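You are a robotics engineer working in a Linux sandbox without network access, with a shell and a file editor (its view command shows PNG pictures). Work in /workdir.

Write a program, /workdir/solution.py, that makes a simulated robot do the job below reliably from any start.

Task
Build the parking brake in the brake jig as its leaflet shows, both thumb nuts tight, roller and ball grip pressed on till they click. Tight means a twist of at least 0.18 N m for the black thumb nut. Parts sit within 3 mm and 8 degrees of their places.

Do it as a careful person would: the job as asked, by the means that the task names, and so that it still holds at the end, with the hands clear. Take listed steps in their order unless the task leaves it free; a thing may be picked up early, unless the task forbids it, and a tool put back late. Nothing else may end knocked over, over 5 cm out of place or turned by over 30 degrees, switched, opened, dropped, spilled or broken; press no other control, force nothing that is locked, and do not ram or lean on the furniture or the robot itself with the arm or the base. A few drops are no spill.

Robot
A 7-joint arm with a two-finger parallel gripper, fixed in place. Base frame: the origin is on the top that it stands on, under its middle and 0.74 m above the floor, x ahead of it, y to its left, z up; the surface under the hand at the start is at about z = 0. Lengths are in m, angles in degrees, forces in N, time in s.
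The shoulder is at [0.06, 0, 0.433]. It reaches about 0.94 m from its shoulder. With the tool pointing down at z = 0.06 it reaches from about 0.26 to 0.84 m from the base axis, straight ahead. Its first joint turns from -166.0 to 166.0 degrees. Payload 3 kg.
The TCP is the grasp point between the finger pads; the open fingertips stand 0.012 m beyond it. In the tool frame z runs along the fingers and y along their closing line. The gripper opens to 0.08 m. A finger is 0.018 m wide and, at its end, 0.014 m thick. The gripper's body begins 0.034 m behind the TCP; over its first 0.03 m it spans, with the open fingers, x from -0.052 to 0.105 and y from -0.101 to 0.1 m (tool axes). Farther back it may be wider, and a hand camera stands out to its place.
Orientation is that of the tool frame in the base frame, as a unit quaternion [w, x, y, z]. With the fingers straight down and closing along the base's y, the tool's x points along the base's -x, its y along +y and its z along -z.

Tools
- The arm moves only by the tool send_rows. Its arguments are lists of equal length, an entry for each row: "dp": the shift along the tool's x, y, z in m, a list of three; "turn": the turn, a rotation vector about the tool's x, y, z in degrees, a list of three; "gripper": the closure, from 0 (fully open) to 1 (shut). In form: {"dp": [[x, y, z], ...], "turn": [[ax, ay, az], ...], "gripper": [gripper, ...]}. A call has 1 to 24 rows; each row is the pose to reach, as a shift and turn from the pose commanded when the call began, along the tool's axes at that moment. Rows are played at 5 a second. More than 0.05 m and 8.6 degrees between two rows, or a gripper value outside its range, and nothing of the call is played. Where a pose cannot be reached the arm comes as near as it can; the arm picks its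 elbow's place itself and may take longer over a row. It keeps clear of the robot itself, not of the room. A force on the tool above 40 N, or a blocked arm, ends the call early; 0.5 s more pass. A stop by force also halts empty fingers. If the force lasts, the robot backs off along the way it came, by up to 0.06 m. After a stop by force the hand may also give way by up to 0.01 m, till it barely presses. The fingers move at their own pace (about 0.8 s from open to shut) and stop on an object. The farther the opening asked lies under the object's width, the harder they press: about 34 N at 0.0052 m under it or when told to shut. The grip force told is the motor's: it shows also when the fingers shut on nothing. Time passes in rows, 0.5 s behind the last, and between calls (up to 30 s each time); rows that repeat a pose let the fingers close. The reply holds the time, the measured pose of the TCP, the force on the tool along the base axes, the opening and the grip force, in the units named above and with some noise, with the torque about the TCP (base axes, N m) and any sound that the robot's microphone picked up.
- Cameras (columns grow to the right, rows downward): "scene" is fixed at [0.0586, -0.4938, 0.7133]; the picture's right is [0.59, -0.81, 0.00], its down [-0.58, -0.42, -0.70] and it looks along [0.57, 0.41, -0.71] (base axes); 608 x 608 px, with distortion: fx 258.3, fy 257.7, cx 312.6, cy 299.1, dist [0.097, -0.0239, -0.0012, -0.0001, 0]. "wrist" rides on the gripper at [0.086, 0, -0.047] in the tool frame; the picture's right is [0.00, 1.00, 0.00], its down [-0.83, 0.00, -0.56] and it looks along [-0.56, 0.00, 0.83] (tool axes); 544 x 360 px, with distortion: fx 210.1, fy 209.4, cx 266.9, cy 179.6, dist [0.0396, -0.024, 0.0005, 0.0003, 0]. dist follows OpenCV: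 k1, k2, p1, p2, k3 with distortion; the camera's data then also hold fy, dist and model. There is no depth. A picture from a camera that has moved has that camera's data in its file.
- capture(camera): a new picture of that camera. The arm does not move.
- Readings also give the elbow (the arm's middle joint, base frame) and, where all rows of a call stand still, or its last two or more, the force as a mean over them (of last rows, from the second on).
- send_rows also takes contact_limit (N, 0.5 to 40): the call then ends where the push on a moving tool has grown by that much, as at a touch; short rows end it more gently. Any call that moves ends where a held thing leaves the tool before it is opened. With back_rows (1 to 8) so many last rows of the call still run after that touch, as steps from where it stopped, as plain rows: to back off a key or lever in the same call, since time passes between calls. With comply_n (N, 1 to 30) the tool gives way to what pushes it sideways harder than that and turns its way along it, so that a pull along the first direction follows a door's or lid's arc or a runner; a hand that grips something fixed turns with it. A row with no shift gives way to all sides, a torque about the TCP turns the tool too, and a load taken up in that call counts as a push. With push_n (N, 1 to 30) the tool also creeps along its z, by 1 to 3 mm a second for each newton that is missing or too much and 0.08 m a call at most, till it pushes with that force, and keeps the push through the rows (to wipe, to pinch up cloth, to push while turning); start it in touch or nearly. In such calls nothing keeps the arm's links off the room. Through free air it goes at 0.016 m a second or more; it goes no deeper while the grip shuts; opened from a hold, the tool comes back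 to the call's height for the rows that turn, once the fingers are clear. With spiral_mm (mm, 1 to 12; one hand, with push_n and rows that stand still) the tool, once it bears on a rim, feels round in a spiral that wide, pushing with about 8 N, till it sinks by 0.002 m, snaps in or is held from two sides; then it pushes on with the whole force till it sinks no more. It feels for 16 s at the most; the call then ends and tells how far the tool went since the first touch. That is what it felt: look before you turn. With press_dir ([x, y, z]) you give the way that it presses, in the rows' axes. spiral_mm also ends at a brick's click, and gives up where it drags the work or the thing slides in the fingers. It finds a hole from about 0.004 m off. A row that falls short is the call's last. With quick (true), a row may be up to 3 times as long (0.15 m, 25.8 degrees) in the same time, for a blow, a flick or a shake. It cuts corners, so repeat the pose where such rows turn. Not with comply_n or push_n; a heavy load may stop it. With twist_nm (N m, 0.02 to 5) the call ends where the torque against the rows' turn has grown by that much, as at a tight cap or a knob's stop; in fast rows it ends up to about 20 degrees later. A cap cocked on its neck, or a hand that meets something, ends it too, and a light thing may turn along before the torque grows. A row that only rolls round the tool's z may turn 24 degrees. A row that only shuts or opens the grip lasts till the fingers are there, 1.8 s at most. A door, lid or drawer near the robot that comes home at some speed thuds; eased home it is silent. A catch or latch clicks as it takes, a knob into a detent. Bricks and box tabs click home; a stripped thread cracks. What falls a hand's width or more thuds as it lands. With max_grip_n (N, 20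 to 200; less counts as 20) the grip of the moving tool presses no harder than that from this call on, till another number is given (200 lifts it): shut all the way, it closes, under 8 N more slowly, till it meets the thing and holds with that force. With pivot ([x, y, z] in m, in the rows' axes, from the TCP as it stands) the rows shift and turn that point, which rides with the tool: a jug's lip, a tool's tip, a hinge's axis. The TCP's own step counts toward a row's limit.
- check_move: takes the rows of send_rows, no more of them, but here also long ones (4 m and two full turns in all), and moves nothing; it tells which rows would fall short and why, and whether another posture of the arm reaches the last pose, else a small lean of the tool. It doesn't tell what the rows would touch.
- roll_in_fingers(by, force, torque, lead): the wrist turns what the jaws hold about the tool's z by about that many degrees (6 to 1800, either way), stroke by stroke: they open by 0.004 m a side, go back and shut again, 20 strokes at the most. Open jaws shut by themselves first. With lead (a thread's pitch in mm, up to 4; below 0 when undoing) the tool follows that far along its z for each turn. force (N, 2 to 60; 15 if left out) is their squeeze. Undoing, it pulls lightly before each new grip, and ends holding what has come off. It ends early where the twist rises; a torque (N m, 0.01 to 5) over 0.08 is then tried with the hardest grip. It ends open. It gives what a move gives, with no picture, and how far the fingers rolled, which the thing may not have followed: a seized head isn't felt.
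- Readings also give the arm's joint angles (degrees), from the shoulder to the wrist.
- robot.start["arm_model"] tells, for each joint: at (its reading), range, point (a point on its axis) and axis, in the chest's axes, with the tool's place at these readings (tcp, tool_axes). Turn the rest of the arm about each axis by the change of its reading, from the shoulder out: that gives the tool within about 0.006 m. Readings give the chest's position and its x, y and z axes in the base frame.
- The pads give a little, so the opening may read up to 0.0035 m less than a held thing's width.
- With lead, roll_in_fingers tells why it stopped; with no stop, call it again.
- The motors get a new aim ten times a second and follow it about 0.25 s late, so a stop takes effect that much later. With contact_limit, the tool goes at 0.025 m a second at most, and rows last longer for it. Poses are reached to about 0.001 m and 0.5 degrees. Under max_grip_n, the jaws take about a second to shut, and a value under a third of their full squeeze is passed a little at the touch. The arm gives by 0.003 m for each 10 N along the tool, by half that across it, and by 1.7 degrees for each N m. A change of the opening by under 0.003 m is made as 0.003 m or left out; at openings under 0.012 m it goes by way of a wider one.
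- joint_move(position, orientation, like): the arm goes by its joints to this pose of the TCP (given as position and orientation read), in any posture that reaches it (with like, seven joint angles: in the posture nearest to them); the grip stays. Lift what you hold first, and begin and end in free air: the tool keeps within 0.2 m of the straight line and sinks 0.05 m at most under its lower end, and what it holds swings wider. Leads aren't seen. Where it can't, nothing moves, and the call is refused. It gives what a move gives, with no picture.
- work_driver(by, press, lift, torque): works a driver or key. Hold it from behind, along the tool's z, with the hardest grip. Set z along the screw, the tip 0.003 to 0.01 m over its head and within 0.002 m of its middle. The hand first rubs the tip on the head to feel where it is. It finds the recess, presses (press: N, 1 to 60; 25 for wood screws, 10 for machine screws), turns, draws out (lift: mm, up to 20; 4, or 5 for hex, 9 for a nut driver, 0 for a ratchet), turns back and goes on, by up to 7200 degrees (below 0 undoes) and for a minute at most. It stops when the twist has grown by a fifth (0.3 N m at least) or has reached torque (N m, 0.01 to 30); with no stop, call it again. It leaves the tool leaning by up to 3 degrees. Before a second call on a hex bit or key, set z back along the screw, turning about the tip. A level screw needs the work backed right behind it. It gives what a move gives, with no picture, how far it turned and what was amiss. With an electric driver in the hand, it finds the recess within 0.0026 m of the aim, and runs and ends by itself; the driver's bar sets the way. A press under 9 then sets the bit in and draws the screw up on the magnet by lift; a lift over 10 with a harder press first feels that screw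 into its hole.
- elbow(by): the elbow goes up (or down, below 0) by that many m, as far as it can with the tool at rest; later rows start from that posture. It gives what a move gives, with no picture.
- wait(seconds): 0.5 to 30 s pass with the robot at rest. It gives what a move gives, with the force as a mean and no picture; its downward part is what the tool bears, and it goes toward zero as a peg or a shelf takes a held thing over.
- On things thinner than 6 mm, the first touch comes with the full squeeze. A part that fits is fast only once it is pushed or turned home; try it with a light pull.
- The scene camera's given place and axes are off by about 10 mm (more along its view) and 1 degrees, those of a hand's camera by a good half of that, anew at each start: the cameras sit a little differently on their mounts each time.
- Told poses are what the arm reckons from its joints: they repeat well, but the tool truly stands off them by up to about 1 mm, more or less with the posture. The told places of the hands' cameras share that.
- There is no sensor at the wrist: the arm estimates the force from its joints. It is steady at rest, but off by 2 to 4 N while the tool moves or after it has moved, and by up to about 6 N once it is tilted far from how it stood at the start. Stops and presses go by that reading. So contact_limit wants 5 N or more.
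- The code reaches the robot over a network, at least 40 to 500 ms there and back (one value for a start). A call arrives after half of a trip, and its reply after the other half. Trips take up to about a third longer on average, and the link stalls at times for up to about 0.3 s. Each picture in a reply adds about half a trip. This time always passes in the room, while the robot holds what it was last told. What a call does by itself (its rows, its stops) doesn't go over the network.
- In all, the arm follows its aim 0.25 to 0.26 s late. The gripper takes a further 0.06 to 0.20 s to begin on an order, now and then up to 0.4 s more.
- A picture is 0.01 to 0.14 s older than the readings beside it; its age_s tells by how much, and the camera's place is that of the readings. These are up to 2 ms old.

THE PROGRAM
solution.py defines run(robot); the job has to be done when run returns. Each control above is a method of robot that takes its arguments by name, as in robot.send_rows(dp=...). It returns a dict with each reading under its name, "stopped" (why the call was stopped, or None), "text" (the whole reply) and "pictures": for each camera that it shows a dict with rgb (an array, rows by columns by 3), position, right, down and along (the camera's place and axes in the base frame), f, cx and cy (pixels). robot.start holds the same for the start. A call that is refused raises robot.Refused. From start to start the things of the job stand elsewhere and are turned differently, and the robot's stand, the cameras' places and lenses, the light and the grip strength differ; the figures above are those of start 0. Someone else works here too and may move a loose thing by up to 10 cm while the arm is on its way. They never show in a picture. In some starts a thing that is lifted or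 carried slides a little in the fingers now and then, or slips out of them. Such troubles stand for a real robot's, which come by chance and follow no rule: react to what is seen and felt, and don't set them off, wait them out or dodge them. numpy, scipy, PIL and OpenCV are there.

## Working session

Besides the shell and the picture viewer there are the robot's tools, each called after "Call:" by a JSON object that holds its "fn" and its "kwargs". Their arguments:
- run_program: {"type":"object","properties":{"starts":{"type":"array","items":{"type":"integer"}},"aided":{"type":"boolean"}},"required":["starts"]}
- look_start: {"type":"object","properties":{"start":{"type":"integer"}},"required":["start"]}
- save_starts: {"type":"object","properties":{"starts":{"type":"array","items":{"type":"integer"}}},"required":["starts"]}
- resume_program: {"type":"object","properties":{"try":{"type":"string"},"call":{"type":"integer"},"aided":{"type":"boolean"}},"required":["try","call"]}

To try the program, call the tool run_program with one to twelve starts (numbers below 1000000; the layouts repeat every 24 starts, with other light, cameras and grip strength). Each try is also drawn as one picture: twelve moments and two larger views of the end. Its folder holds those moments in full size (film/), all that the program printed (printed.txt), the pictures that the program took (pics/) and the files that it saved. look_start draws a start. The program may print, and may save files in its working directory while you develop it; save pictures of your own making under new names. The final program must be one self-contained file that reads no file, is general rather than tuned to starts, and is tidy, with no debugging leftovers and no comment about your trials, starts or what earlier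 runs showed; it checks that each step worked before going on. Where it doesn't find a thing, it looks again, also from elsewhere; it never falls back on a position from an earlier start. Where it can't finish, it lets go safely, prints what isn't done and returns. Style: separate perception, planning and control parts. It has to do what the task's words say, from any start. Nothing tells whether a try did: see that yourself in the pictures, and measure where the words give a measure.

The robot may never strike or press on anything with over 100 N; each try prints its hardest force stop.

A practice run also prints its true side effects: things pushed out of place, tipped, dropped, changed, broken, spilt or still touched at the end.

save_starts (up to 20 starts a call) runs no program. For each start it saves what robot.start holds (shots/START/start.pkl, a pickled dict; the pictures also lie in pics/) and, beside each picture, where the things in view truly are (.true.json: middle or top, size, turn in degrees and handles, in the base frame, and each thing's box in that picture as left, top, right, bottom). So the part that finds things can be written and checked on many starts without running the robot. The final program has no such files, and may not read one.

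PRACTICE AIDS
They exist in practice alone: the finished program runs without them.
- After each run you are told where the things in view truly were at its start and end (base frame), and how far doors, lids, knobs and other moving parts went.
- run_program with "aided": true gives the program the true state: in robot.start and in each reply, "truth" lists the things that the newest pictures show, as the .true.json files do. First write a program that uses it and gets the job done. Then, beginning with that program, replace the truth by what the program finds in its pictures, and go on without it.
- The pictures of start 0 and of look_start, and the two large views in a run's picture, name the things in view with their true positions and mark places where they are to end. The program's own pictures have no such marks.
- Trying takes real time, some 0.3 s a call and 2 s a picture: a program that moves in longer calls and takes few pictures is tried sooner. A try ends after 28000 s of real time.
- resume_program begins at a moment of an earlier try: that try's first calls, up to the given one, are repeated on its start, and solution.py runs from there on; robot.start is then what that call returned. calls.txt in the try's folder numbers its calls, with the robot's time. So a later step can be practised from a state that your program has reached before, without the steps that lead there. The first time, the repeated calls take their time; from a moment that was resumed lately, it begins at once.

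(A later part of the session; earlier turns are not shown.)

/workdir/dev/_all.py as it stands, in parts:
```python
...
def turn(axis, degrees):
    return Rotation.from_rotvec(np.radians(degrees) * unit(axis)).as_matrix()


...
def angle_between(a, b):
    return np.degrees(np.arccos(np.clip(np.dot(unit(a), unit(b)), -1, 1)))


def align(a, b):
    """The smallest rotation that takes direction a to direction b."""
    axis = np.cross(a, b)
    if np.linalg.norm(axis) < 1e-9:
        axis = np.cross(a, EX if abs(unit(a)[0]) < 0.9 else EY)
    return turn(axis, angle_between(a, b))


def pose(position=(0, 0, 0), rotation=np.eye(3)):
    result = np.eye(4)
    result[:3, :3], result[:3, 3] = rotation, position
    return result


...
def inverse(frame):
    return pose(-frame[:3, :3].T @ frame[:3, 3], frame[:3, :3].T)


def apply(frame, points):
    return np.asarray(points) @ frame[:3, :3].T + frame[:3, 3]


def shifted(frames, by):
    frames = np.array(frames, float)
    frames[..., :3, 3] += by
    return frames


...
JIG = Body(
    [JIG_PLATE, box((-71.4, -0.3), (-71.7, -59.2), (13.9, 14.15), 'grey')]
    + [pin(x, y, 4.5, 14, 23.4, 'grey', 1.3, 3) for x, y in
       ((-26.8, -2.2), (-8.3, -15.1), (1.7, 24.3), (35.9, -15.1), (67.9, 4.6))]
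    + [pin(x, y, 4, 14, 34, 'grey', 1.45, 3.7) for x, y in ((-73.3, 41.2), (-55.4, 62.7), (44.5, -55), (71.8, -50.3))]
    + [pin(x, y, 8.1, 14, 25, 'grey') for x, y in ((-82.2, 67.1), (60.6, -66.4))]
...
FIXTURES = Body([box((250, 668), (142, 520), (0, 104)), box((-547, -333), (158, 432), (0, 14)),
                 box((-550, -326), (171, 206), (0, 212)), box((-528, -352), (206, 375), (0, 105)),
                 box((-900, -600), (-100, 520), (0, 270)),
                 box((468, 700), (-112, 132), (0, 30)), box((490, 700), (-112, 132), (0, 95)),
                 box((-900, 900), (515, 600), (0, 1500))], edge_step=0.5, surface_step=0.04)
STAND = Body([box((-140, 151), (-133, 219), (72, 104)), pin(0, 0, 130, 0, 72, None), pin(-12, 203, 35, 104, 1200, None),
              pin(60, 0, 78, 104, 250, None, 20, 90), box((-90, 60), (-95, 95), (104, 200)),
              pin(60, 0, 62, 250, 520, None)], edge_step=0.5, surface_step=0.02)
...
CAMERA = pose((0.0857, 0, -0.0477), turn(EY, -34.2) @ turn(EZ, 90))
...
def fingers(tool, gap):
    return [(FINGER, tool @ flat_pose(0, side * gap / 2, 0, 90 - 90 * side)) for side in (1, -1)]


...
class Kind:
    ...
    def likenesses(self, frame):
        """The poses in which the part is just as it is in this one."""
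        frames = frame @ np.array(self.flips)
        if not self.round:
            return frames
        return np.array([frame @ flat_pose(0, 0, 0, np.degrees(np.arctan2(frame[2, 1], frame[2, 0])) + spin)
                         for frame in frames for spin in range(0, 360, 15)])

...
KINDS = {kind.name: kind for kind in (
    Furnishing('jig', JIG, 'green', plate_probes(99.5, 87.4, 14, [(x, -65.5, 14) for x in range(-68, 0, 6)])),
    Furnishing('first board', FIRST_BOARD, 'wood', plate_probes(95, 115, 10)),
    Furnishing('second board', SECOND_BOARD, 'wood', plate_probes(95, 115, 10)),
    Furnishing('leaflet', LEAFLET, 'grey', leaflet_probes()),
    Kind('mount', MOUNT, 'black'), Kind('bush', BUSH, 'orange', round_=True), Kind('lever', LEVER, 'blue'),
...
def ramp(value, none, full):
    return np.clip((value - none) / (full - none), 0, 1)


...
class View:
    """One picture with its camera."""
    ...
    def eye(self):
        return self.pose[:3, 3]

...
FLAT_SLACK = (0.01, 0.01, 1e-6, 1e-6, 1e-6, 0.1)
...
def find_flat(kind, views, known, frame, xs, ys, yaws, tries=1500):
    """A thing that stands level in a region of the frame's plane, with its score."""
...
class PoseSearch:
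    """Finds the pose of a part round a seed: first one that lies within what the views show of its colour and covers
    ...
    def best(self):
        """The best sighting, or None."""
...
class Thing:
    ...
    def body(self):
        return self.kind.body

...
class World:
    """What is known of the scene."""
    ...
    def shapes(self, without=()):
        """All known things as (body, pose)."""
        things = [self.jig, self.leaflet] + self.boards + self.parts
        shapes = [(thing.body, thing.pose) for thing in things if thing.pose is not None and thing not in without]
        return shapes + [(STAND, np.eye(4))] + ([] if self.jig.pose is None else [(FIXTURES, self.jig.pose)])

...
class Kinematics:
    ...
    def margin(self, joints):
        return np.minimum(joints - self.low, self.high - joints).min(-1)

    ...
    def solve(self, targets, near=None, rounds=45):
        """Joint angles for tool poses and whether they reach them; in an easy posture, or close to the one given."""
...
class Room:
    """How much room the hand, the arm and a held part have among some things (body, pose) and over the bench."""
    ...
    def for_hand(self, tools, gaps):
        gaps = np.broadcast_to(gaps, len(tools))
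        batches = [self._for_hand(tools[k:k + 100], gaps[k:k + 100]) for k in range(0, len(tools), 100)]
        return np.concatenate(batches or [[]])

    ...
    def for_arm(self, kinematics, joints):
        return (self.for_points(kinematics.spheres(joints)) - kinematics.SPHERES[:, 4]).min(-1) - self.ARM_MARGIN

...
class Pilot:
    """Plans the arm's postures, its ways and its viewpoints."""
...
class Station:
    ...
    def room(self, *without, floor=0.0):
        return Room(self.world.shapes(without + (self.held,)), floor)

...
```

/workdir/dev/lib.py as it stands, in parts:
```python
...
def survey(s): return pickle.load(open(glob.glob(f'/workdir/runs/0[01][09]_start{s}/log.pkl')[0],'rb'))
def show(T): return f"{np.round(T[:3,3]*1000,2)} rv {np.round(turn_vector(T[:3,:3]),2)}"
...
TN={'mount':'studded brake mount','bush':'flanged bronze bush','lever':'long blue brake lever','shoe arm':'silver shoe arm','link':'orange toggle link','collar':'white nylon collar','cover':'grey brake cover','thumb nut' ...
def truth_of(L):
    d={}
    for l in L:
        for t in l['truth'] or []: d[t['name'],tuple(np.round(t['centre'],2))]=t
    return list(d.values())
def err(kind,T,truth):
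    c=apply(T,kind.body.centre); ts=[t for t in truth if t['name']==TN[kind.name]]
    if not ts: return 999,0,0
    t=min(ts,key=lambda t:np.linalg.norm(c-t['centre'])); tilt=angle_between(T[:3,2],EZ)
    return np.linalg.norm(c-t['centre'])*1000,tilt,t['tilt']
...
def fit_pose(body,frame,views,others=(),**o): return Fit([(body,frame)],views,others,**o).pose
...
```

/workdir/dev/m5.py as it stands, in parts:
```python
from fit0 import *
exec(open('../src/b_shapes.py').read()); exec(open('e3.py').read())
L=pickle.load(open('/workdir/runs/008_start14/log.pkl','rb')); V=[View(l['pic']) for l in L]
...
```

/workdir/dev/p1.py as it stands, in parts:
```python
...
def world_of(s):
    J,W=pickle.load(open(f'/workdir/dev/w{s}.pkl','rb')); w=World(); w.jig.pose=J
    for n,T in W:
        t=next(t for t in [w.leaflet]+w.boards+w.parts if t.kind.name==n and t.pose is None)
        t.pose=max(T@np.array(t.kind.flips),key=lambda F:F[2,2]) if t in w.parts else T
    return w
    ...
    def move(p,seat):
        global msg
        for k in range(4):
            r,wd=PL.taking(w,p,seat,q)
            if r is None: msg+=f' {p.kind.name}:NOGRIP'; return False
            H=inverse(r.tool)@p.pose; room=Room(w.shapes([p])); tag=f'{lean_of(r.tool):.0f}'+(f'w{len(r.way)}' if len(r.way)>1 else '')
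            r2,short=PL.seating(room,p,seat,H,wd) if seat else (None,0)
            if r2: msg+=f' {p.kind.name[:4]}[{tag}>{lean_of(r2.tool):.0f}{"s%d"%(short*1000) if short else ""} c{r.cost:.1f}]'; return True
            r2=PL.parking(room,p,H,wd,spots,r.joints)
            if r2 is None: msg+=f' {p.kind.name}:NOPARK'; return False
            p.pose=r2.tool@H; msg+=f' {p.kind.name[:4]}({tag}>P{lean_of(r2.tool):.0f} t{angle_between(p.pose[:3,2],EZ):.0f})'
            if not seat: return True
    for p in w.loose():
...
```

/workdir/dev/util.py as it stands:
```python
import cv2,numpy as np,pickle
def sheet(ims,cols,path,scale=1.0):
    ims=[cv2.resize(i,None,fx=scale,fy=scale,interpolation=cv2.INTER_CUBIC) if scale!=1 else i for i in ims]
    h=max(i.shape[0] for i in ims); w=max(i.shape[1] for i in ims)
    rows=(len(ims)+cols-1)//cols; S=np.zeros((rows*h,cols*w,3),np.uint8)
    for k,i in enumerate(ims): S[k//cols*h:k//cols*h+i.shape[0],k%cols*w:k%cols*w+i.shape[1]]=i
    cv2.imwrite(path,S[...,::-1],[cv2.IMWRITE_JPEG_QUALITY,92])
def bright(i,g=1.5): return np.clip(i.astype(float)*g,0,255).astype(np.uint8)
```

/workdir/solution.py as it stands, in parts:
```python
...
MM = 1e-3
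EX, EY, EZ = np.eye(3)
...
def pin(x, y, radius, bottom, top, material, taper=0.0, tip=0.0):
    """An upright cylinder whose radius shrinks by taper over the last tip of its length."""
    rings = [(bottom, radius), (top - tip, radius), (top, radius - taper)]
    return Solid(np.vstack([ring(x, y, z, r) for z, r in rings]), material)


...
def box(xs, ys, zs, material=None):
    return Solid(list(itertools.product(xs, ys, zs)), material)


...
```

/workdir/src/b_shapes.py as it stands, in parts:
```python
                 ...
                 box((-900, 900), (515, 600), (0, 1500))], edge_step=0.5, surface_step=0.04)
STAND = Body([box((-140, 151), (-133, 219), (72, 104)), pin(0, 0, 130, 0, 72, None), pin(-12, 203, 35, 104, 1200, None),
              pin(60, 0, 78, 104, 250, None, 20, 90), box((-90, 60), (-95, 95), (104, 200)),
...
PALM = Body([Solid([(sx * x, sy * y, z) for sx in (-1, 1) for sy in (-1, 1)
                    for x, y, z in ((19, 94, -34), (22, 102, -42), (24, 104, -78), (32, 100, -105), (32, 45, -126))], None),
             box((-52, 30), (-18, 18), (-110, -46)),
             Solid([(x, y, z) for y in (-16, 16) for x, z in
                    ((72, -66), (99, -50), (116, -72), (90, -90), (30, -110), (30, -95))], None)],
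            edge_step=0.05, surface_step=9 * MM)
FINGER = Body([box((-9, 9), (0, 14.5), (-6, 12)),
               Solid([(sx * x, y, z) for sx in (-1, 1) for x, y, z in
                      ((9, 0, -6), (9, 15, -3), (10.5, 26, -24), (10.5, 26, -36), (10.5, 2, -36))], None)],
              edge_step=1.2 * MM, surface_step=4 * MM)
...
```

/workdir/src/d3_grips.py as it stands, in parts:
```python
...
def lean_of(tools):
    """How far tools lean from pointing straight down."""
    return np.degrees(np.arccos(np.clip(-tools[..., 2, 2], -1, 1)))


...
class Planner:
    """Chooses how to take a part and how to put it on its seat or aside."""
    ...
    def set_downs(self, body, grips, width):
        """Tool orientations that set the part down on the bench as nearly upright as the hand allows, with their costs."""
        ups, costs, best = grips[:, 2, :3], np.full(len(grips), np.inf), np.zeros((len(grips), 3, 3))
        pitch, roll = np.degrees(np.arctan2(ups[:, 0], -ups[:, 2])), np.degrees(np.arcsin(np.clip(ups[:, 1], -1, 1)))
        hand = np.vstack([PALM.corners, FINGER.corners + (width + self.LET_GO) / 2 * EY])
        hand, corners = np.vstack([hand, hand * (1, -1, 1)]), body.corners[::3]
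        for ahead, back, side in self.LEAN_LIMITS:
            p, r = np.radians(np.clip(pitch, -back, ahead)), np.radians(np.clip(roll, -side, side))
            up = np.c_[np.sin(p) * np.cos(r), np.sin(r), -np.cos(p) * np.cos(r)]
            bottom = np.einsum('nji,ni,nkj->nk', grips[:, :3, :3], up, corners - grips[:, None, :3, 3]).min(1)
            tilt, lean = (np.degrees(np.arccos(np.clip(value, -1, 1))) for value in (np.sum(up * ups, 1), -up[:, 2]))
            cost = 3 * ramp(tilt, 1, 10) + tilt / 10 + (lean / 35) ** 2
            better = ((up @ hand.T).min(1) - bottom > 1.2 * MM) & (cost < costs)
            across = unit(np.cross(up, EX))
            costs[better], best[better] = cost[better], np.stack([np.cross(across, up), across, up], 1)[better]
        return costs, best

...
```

View /workdir/dev/v/a.jpg

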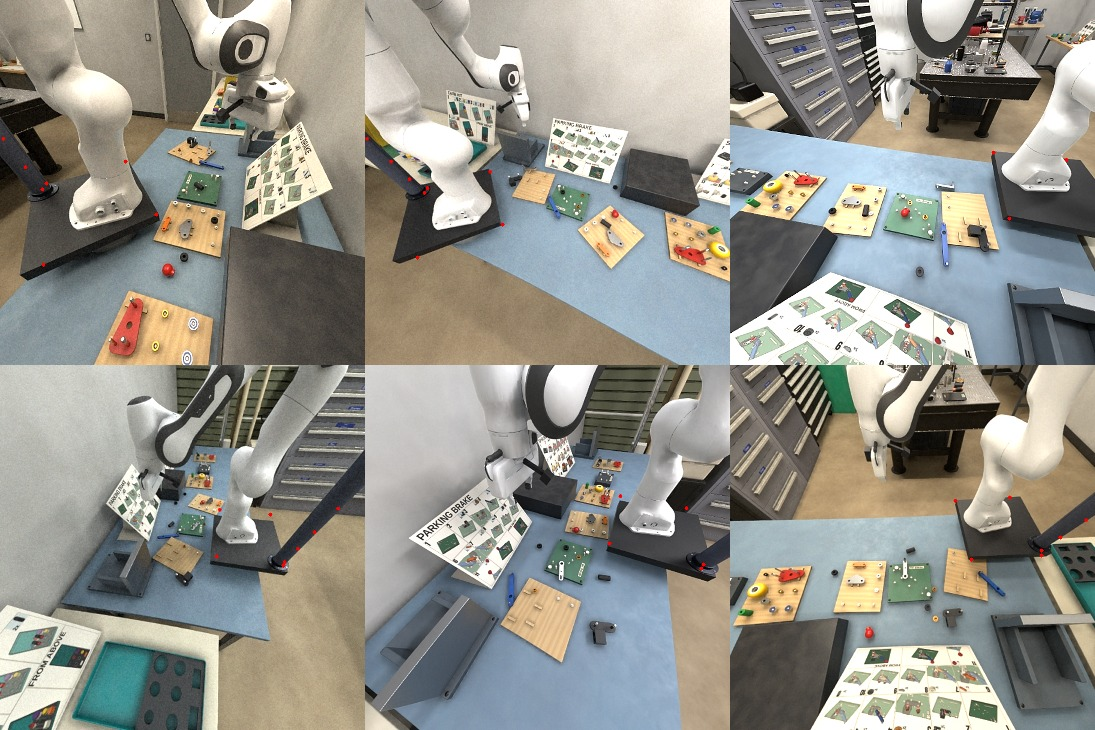

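```bash
cd /workdir && python3 - <<'E'
p='src/b_shapes.py'; s=open(p).read()
s=s.replace("box((-140, 151), (-133, 219), (72, 104)), pin(0, 0, 130, 0, 72, None), pin(-12, 203, 35, 104, 1200, None),","box((-200, 151), (-133, 219), (72, 104)), pin(0, 0, 130, 0, 72, None), pin(-140, 205, 45, 104, 1200, None),")
open(p,'w').write(s)
E
cd dev; export OMP_NUM_THREADS=1; python3 -c "import lib"; python3 p1.py 57 63 > o1.txt & sleep 1; python3 p1.py 65 67; wait; cat o1.txt
```

```text
65(17): thum(0>P0 t0) thum(0>P0 t0) shoe(12>P0 t0) | moun[0>0 c0.6] bush[0>0 c0.2] bush[41>10 c3.0] leve[19>10 c2.3] shoe[0>0 c0.8] link(20w3>P0 t20) link(10>P10 t0) link[0>0 c1.4] coll[10w3>10 c1.0] coll[20w3>20s2 c5.9] cove(30>P25 t5) cove[5>0 c1.0] thum[0>0 c0.1] thum[0>0 c0.2] roll(18>P62 t18) roll(8>P10 t0) roll(10>P10 t0) roll(10>P10 t0) ball(43>P40 t0) ball[0>0 c0.1] t64
67(19): thum(0>P0 t0) | moun[0>0 c0.6] bush[10w3>10 c0.9] bush[0>0 c0.3] leve[23>15 c13.0] shoe[5>0 c0.6] link[0>0 c1.3] coll[0>0 c0.2] collar:NOPARK cove[0>0 c1.0] thum[0>0 c0.1] thum[0>0 c0.1] roll(50>P40 t0) roll[0>0 c0.2] ball grip:NOGRIP t48
57(9): bush(0>P0 t0) thum(0>P0 t0) shoe(0>P0 t0) | moun[0>0 c0.6] bush[0w3>0 c0.3] bush[0>0 c0.2] leve[7>0 c0.4] shoe[0>0 c0.8] link(40>P25 t15) link(5>P10 t0) link[0>0 c1.4] coll[20w3>20s2 c3.0] coll(40>P25 t15) coll[15w3>0 c0.6] cove(50>P40 t10) cove[0>10s2 c2.6] thum[0>0 c0.1] thum[0>0 c0.2] roll(15>P62 t28) roll[18>10 c1.1] ball grip:NOPARK t46
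63(15): ball(18>P62 t28) bush(0>P0 t0) roll(11>P62 t18) thum(4>P0 t0) | moun[0>0 c0.5] bush[0>0 c0.2] bush[39>0 c1.9] leve[0>0 c0.4] shoe(0>P0 t0) shoe[0>0 c0.8] link:NOGRIP coll[20w2>20 c2.9] coll[31w2>20 c5.4] cover:NOGRIP thum[6>0 c0.2] thum[0>0 c0.2] roll(5>P20 t0) roll(0w3>P0 t0) roll[10>10 c0.9] ball[18w3>10 c0.9] t72
```

```bash
cd /workdir && python3 - <<'E'
p='src/d3_grips.py'; s=open(p).read()
s=s.replace('''        hand = np.vstack([PALM.corners, FINGER.corners + (width + self.LET_GO) / 2 * EY])
        hand, corners = np.vstack([hand, hand * (1, -1, 1)]), body.corners[::3]
''','''        tips = FINGER.corners + (width + self.LET_GO) / 2 * EY
        tips, corners = np.vstack([tips, tips * (1, -1, 1)]), body.corners[::3]
''')
s=s.replace('''            bottom = np.einsum('nji,ni,nkj->nk', grips[:, :3, :3], up, corners - grips[:, None, :3, 3]).min(1)
''','''            own_up = np.einsum('nij,nj->ni', grips[:, :3, :3], up)
            bottom = (own_up @ corners.T).min(1)
            lowest = np.minimum((up @ tips.T).min(1), (up @ PALM.corners.T).min(1) - Room.PALM_MARGIN)
''')
s=s.replace('''            cost = 3 * ramp(tilt, 1, 10) + tilt / 10 + (lean / 35) ** 2
            better = ((up @ hand.T).min(1) - bottom > 1.2 * MM) & (cost < costs)
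''','''            cost = (ramp(tilt, 2, 16) * (7 + 150 * (own_up @ body.centre - bottom)) + 7 * ramp(tilt, 100, 125)
                    + tilt / 40 + (lean / 40) ** 2)
            better = (lowest + np.sum(own_up * grips[:, :3, 3], 1) - bottom > 1.3 * MM) & (cost < costs)
''')
open(p,'w').write(s)
p='dev/p1.py'; s=open(p).read()
s=s.replace("            if not seat: return True","""            if angle_between(p.pose[:3,2],EZ)<22:
                p.pose=pose(p.pose[:3,3]*(1,1,0),align(p.pose[:3,2],EZ)@p.pose[:3,:3])
            if not seat: return True""")
open(p,'w').write(s)
E
cd dev; cat > p2.py <<'E'
from p1 import *
s=int(sys.argv[1]); name=sys.argv[2]
w=world_of(s); st=pickle.load(open(f'/workdir/shots/{s%24}/start.pkl','rb')); pilot=Pilot(st); PL=Planner(pilot); q=np.array(st['joint angles']); K=pilot.kinematics
for p in [p for p in w.parts if p.kind.name==name]:
  print(name,show(p.pose),p.centre,'tilt',angle_between(p.pose[:3,2],EZ))
  g=PL.grips[name]; room=Room(w.shapes())
  for skew,spare in ((False,9*MM),(False,5*MM),(True,9*MM)):
    tools=p.kind.likenesses(p.pose)[:,None]@g.frames
    wanted=(lean_of(tools)<75)&(np.abs(tools[...,2,1])<.6)&(g.skew==skew)&(tools[...,2,3]>.008); idx,tools=np.nonzero(wanted)[1],tools[wanted]
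    if not len(idx): continue
    free=room.for_hand(tools,g.widths[idx]+spare)>PL.SNUG; t=tools[free]; print(skew,spare,len(idx),free.sum())
    if not len(t): continue
    j,ok=K.solve(t); arm=room.for_arm(K,j); print('  ik',ok.sum(),'margin',(ok&(K.margin(j)>4)).sum(),'arm',(ok&(arm>0)).sum())
    seen=set()
    for k in np.argsort(lean_of(t)):
        key=tuple(np.round(t[k][:3,[0,2]].ravel(),2))
        if key not in seen and len(seen)<8: seen.add(key); print('   ',f'w{g.widths[idx][free][k]*1000:.0f}',t[k][:3,2],t[k][:3,0],j[k].round(),ok[k],round(arm[k]*1000))
E
OMP_NUM_THREADS=1 python3 p2.py 63 link;  OMP_NUM_THREADS=1 python3 p2.py 63 cover; OMP_NUM_THREADS=1 python3 p2.py 67 'ball grip'
```

```text
link [162.74  35.71  17.68] rv [  0.     0.   -88.95] [0.16 0.01 0.02] tilt 0.0
False 0.009000000000000001 5316 0
False 0.005 5316 0
True 0.009000000000000001 21264 0
cover [241.72  41.39  18.11] rv [  0.     0.   -89.11] [0.23 0.01 0.02] tilt 0.0
False 0.009000000000000001 1464 0
False 0.005 1464 0
True 0.009000000000000001 5856 0
ball grip [683.43 380.26  11.5 ] rv [-55.29  68.83  74.14] [0.69 0.4  0.01] tilt 80.615423758162
False 0.009000000000000001 1350 0
False 0.005 1350 0
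```

```bash
cd /workdir/dev && cat > t20.py <<'E'
"""worlds for all 24 layouts from the old surveys, seeded by truth"""
from lib import *
cal=pickle.load(open('cal.pkl','rb'))
for s in map(int,sys.argv[1:]):
    _,L=survey(s); X,J,b=cal[s]; vs=[View(l['pic'],b,X) for l in L]
    for v in vs: v.hand=fingers(v.told@inverse(CAMERA),.08)
    tr=truth_of(L); K=[(FIXTURES,J),(STAND,np.eye(4)),(JIG,J)]; W=[]; msg=''
    for n,xs,ys,yw in (('leaflet',(-.2,.12),(.15,.36),(-15,15)),('first board',(-.38,-.15),(-.2,.15),(-45,45)),('second board',(.15,.34),(-.2,.15),(-45,45))):
        k=KINDS[n]; sc,T=find_flat(k,vs,K,J,xs,ys,yw,1200); T=fit_pose(k.body,T,vs,K,slack=FLAT_SLACK); K.append((k.body,T)); W.append((n,T))
    for n in dict.fromkeys(World.PART_NAMES):
        k=KINDS[n]
        for t in [t for t in tr if t['name']==TN[n]]:
            h=PoseSearch(k,vs,K,np.array(t['centre'])).best(); T=h.pose if h else None
            if h: e,t1,t2=err(k,T,tr); t1=min(t1,180-t1) if n in('link','cover','collar','roller') else t1
            if not h or e>3 or abs(t1-t2)>8:
                if t['tilt']<2: R=turn(EZ,t['yaw']); T=pose(np.array(t['centre'])-R@k.body.centre,R) if k.round or not h else shifted(T,t['centre']-apply(T,k.body.centre))
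                msg+=f' {n} '+(f'e{e:.0f} t{t1:.0f}/{t2} w{h.worth:.2f}' if h else 'none')+'|'
            if T is not None: K.append((k.body,T)); W.append((n,T))
    print(s,len(W),msg,flush=True); pickle.dump((J,W),open(f'w{s}.pkl','wb'))
E
export OMP_NUM_THREADS=1; python3 -c "import lib"; python3 t20.py $(seq 24 35) > o1.txt & sleep 1; python3 t20.py $(seq 36 47) >o2.txt; wait; cat o1.txt o2.txt
```

```text
24 16  cover e4 t5/0 w0.70| bush e1 t9/0 w0.30| bush e2 t13/0 w0.57|
25 16  cover e4 t0/0 w0.72| collar e4 t48/0 w0.54| collar e4 t8/0 w0.70| ball grip e3 t82/82 w0.81| bush e3 t0/0 w0.76| shoe arm e4 t11/9 w0.73|
26 16  cover e5 t4/0 w0.77| ball grip e4 t90/90 w0.76| bush e2 t13/0 w0.58| thumb nut e4 t0/0 w0.68|
27 16  cover e5 t4/0 w0.59| collar e3 t0/0 w0.80| bush e1 t13/0 w0.48| bush e6 t121/0 w0.46| roller e4 t89/90 w0.27| thumb nut e5 t110/0 w0.41| shoe arm e5 t81/90 w0.46|
28 16  cover e4 t4/0 w0.65| bush e3 t123/0 w0.21| roller e3 t87/89 w0.62|
29 16  cover e4 t6/0 w0.70| bush e1 t11/0 w0.57|
30 16  cover e4 t0/0 w0.68| lever e4 t16/17 w0.70| mount e4 t0/0 w0.74|
31 16  cover e3 t4/0 w0.73| lever e4 t0/0 w0.55| bush e4 t0/0 w0.38| thumb nut e3 t0/0 w0.82|
32 16  cover e6 t9/0 w0.66| lever e3 t0/0 w0.71| ball grip e4 t116/123 w0.72| bush e1 t10/0 w0.36| mount e3 t0/0 w0.67|
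33 16 
34 16  cover e4 t4/0 w0.76| ball grip e3 t79/82 w0.91|
35 16  link e4 t0/0 w0.64| cover e4 t4/0 w0.59| collar e4 t0/0 w0.68| ball grip e4 t124/123 w0.69| bush e4 t118/0 w0.39| bush e1 t14/0 w0.50| thumb nut e4 t0/0 w0.59| thumb nut e7 t137/0 w0.26|
36 16  link e4 t0/0 w0.73| cover e8 t4/0 w0.68| lever e5 t13/14 w0.49| ball grip e6 t83/82 w0.74| bush e3 t0/0 w0.42| mount e4 t0/0 w0.67| thumb nut e4 t0/0 w0.78|
37 16  cover e4 t5/0 w0.64| collar e7 t43/0 w0.58| bush e4 t0/0 w0.44| mount e4 t0/0 w0.67| thumb nut e3 t0/0 w0.86| shoe arm e3 t0/0 w0.69|
38 16  cover e4 t0/0 w0.65| ball grip e3 t81/82 w0.84| bush e3 t0/0 w0.61| bush e4 t0/0 w0.51| roller e3 t88/89 w0.83|
39 16  link e4 t0/0 w0.81| cover e5 t4/0 w0.71| bush e4 t34/42 w0.43|
40 16 
41 16  cover e5 t4/0 w0.67| bush e7 t0/44 w0.43| shoe arm e6 t18/13 w0.52|
42 16  link e4 t0/0 w0.73| cover e6 t4/0 w0.66| bush e3 t0/0 w0.49| bush e1 t15/0 w0.52| mount e4 t0/0 w0.74| roller e3 t89/89 w0.45| thumb nut e5 t134/0 w0.30| shoe arm e5 t5/0 w0.57|
43 16  link e3 t0/0 w0.63| cover e6 t5/0 w0.65| collar e3 t0/0 w0.74| collar e3 t0/0 w0.71| lever e3 t37/37 w0.62| ball grip e4 t83/82 w0.72| bush e4 t0/0 w0.42|
44 16  cover e4 t4/0 w0.71|
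45 16  cover e4 t5/0 w0.65| lever e4 t7/8 w0.55| ball grip e4 t104/103 w0.89| bush e4 t1/0 w0.50| roller e3 t88/89 w0.80| thumb nut e3 t0/0 w0.81| thumb nut e4 t0/0 w0.80| shoe arm e4 t0/0 w0.61|
46 16  link e4 t0/0 w0.70| cover e5 t7/0 w0.68| collar e6 t0/0 w0.62| collar e4 t0/0 w0.73| bush e1 t9/0 w0.65| mount e3 t0/0 w0.65| shoe arm e3 t0/0 w0.63|
47 16  link e4 t0/0 w0.59| cover e4 t5/0 w0.65| collar e5 t0/0 w0.67| collar e4 t0/0 w0.70| bush e2 t13/0 w0.54| bush e3 t49/45 w0.34| thumb nut e6 t78/0 w0.42|
```

```bash
cd /workdir/dev && export OMP_NUM_THREADS=1; python3 -c "import lib"; (nohup python3 p1.py $(seq 24 35) > o1.txt 2>&1 &) ; sleep 2; (nohup python3 p1.py $(seq 36 47) > o2.txt 2>&1 &); sleep 1; cat t16.py | head -30
```

```text
from lib import *
rows=[]
for s in (57,63,65,67,71,74,75,79,82):
    J,vs,n,L=survey2(s); _,W=pickle.load(open(f'w{s}.pkl','rb')); T=[T for n,T in W if n=='roller'][0]; ims=[]
    for z,sg in ((0,-1),(.046,1)):
        c=apply(T,(0,0,z)); nrm=sg*T[:3,2]
        v=max([v for v in vs if v.sees(c[None])[0]],key=lambda v:unit(v.eye-c)@nrm/np.linalg.norm(v.eye-c))
        g=np.stack(np.meshgrid(np.linspace(-.014,.014,70),np.linspace(-.014,.014,70)),-1); a=unit(np.cross(EZ,nrm)); P=c+g[...,:1]*a-g[...,1:]*np.cross(nrm,a)
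        im=sample(v.rgb.astype(np.float32),v.project(P)[0]); im=(255*np.clip(im/v.bench[1]*1.6,0,1)**.6).astype(np.uint8); im=cv2.resize(im,None,fx=2,fy=2)
        cv2.putText(im,f'{angle_between(v.eye-c,nrm):.0f} {np.linalg.norm(v.eye-c)*100:.0f}',(2,14),0,.5,(255,255,0)); ims.append(im)
    rows.append(np.vstack(ims))
cv2.imwrite('v/a.png',np.hstack(rows)[...,::-1])
```

```bash
cd /workdir/dev && python3 - <<'E'
import pickle,collections
f=open('stats.pkl','rb'); G=collections.defaultdict(list); B=collections.defaultdict(list)
while True:
    try: s,n,es=pickle.load(f)
    except EOFError: break
    for w,fl,e in es: (G if e<4 else B)[n].append((round(float(w),2),round(float(fl),2)))
for n in G: print(n,'good',sorted(G[n])[:4],'bad',sorted(B[n])[::-1][:4])
E
cat o1.txt o2.txt
```

```text
link good [(0.56, 0.75), (0.56, 0.75), (0.6, 0.79), (0.6, 0.79)] bad [(0.09, 0.39), (0.08, 0.34), (0.07, 0.31), (0.05, 0.34)]
cover good [(0.49, 0.92), (0.52, 0.9), (0.52, 0.91), (0.56, 0.92)] bad [(0.31, 0.73), (0.31, 0.72), (0.27, 0.82), (0.26, 0.82)]
collar good [(0.4, 0.58), (0.42, 0.67), (0.47, 0.65), (0.47, 0.65)] bad []
lever good [(0.26, 0.63), (0.27, 0.65), (0.31, 0.69), (0.39, 0.73)] bad []
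ball grip good [(0.66, 0.96), (0.68, 0.81), (0.68, 0.92), (0.69, 0.92)] bad []
bush good [(0.3, 0.75), (0.3, 0.75), (0.33, 0.8), (0.33, 0.8)] bad [(0.36, 0.67), (0.36, 0.67), (0.24, 0.69), (0.24, 0.69)]
mount good [(0.37, 0.76), (0.49, 0.9), (0.5, 0.9), (0.56, 0.88)] bad [(0.08, 0.7), (0.04, 0.46), (0.03, 0.48), (0.03, 0.47)]
roller good [(0.39, 0.92), (0.51, 0.94), (0.54, 0.95), (0.68, 0.96)] bad [(0.34, 0.97), (0.25, 0.6), (0.17, 0.58), (0.17, 0.54)]
thumb nut good [(0.27, 0.71), (0.27, 0.71), (0.3, 0.73), (0.3, 0.73)] bad [(0.24, 0.95), (0.23, 0.98), (0.23, 0.98), (0.15, 0.66)]
shoe arm good [(0.22, 0.58), (0.24, 0.64), (0.3, 0.58), (0.33, 0.62)] bad [(0.18, 0.88), (0.08, 0.45), (0.08, 0.4), (0.06, 0.48)]
```

```bash
cd /workdir; ls runs/013_start57/pics | head -5; ls runs/013_start57/pics | wc -l; du -sh runs/013_start57/pics runs; df -h . | tail -1; head -5 runs/013_start57/calls.txt; cat dev/o1.txt dev/o2.txt
```

```text
000_scene.json
000_scene.png
000_wrist.json
000_wrist.png
003_wrist.json
92
13M	runs/013_start57/pics
984M	runs
/dev/vda        252G  2.4G   79G   3% /
1 2.6 s joint_move
2 3.7 s wait
3 3.8 s capture
4 7.5 s joint_move
5 8.6 s wait
```

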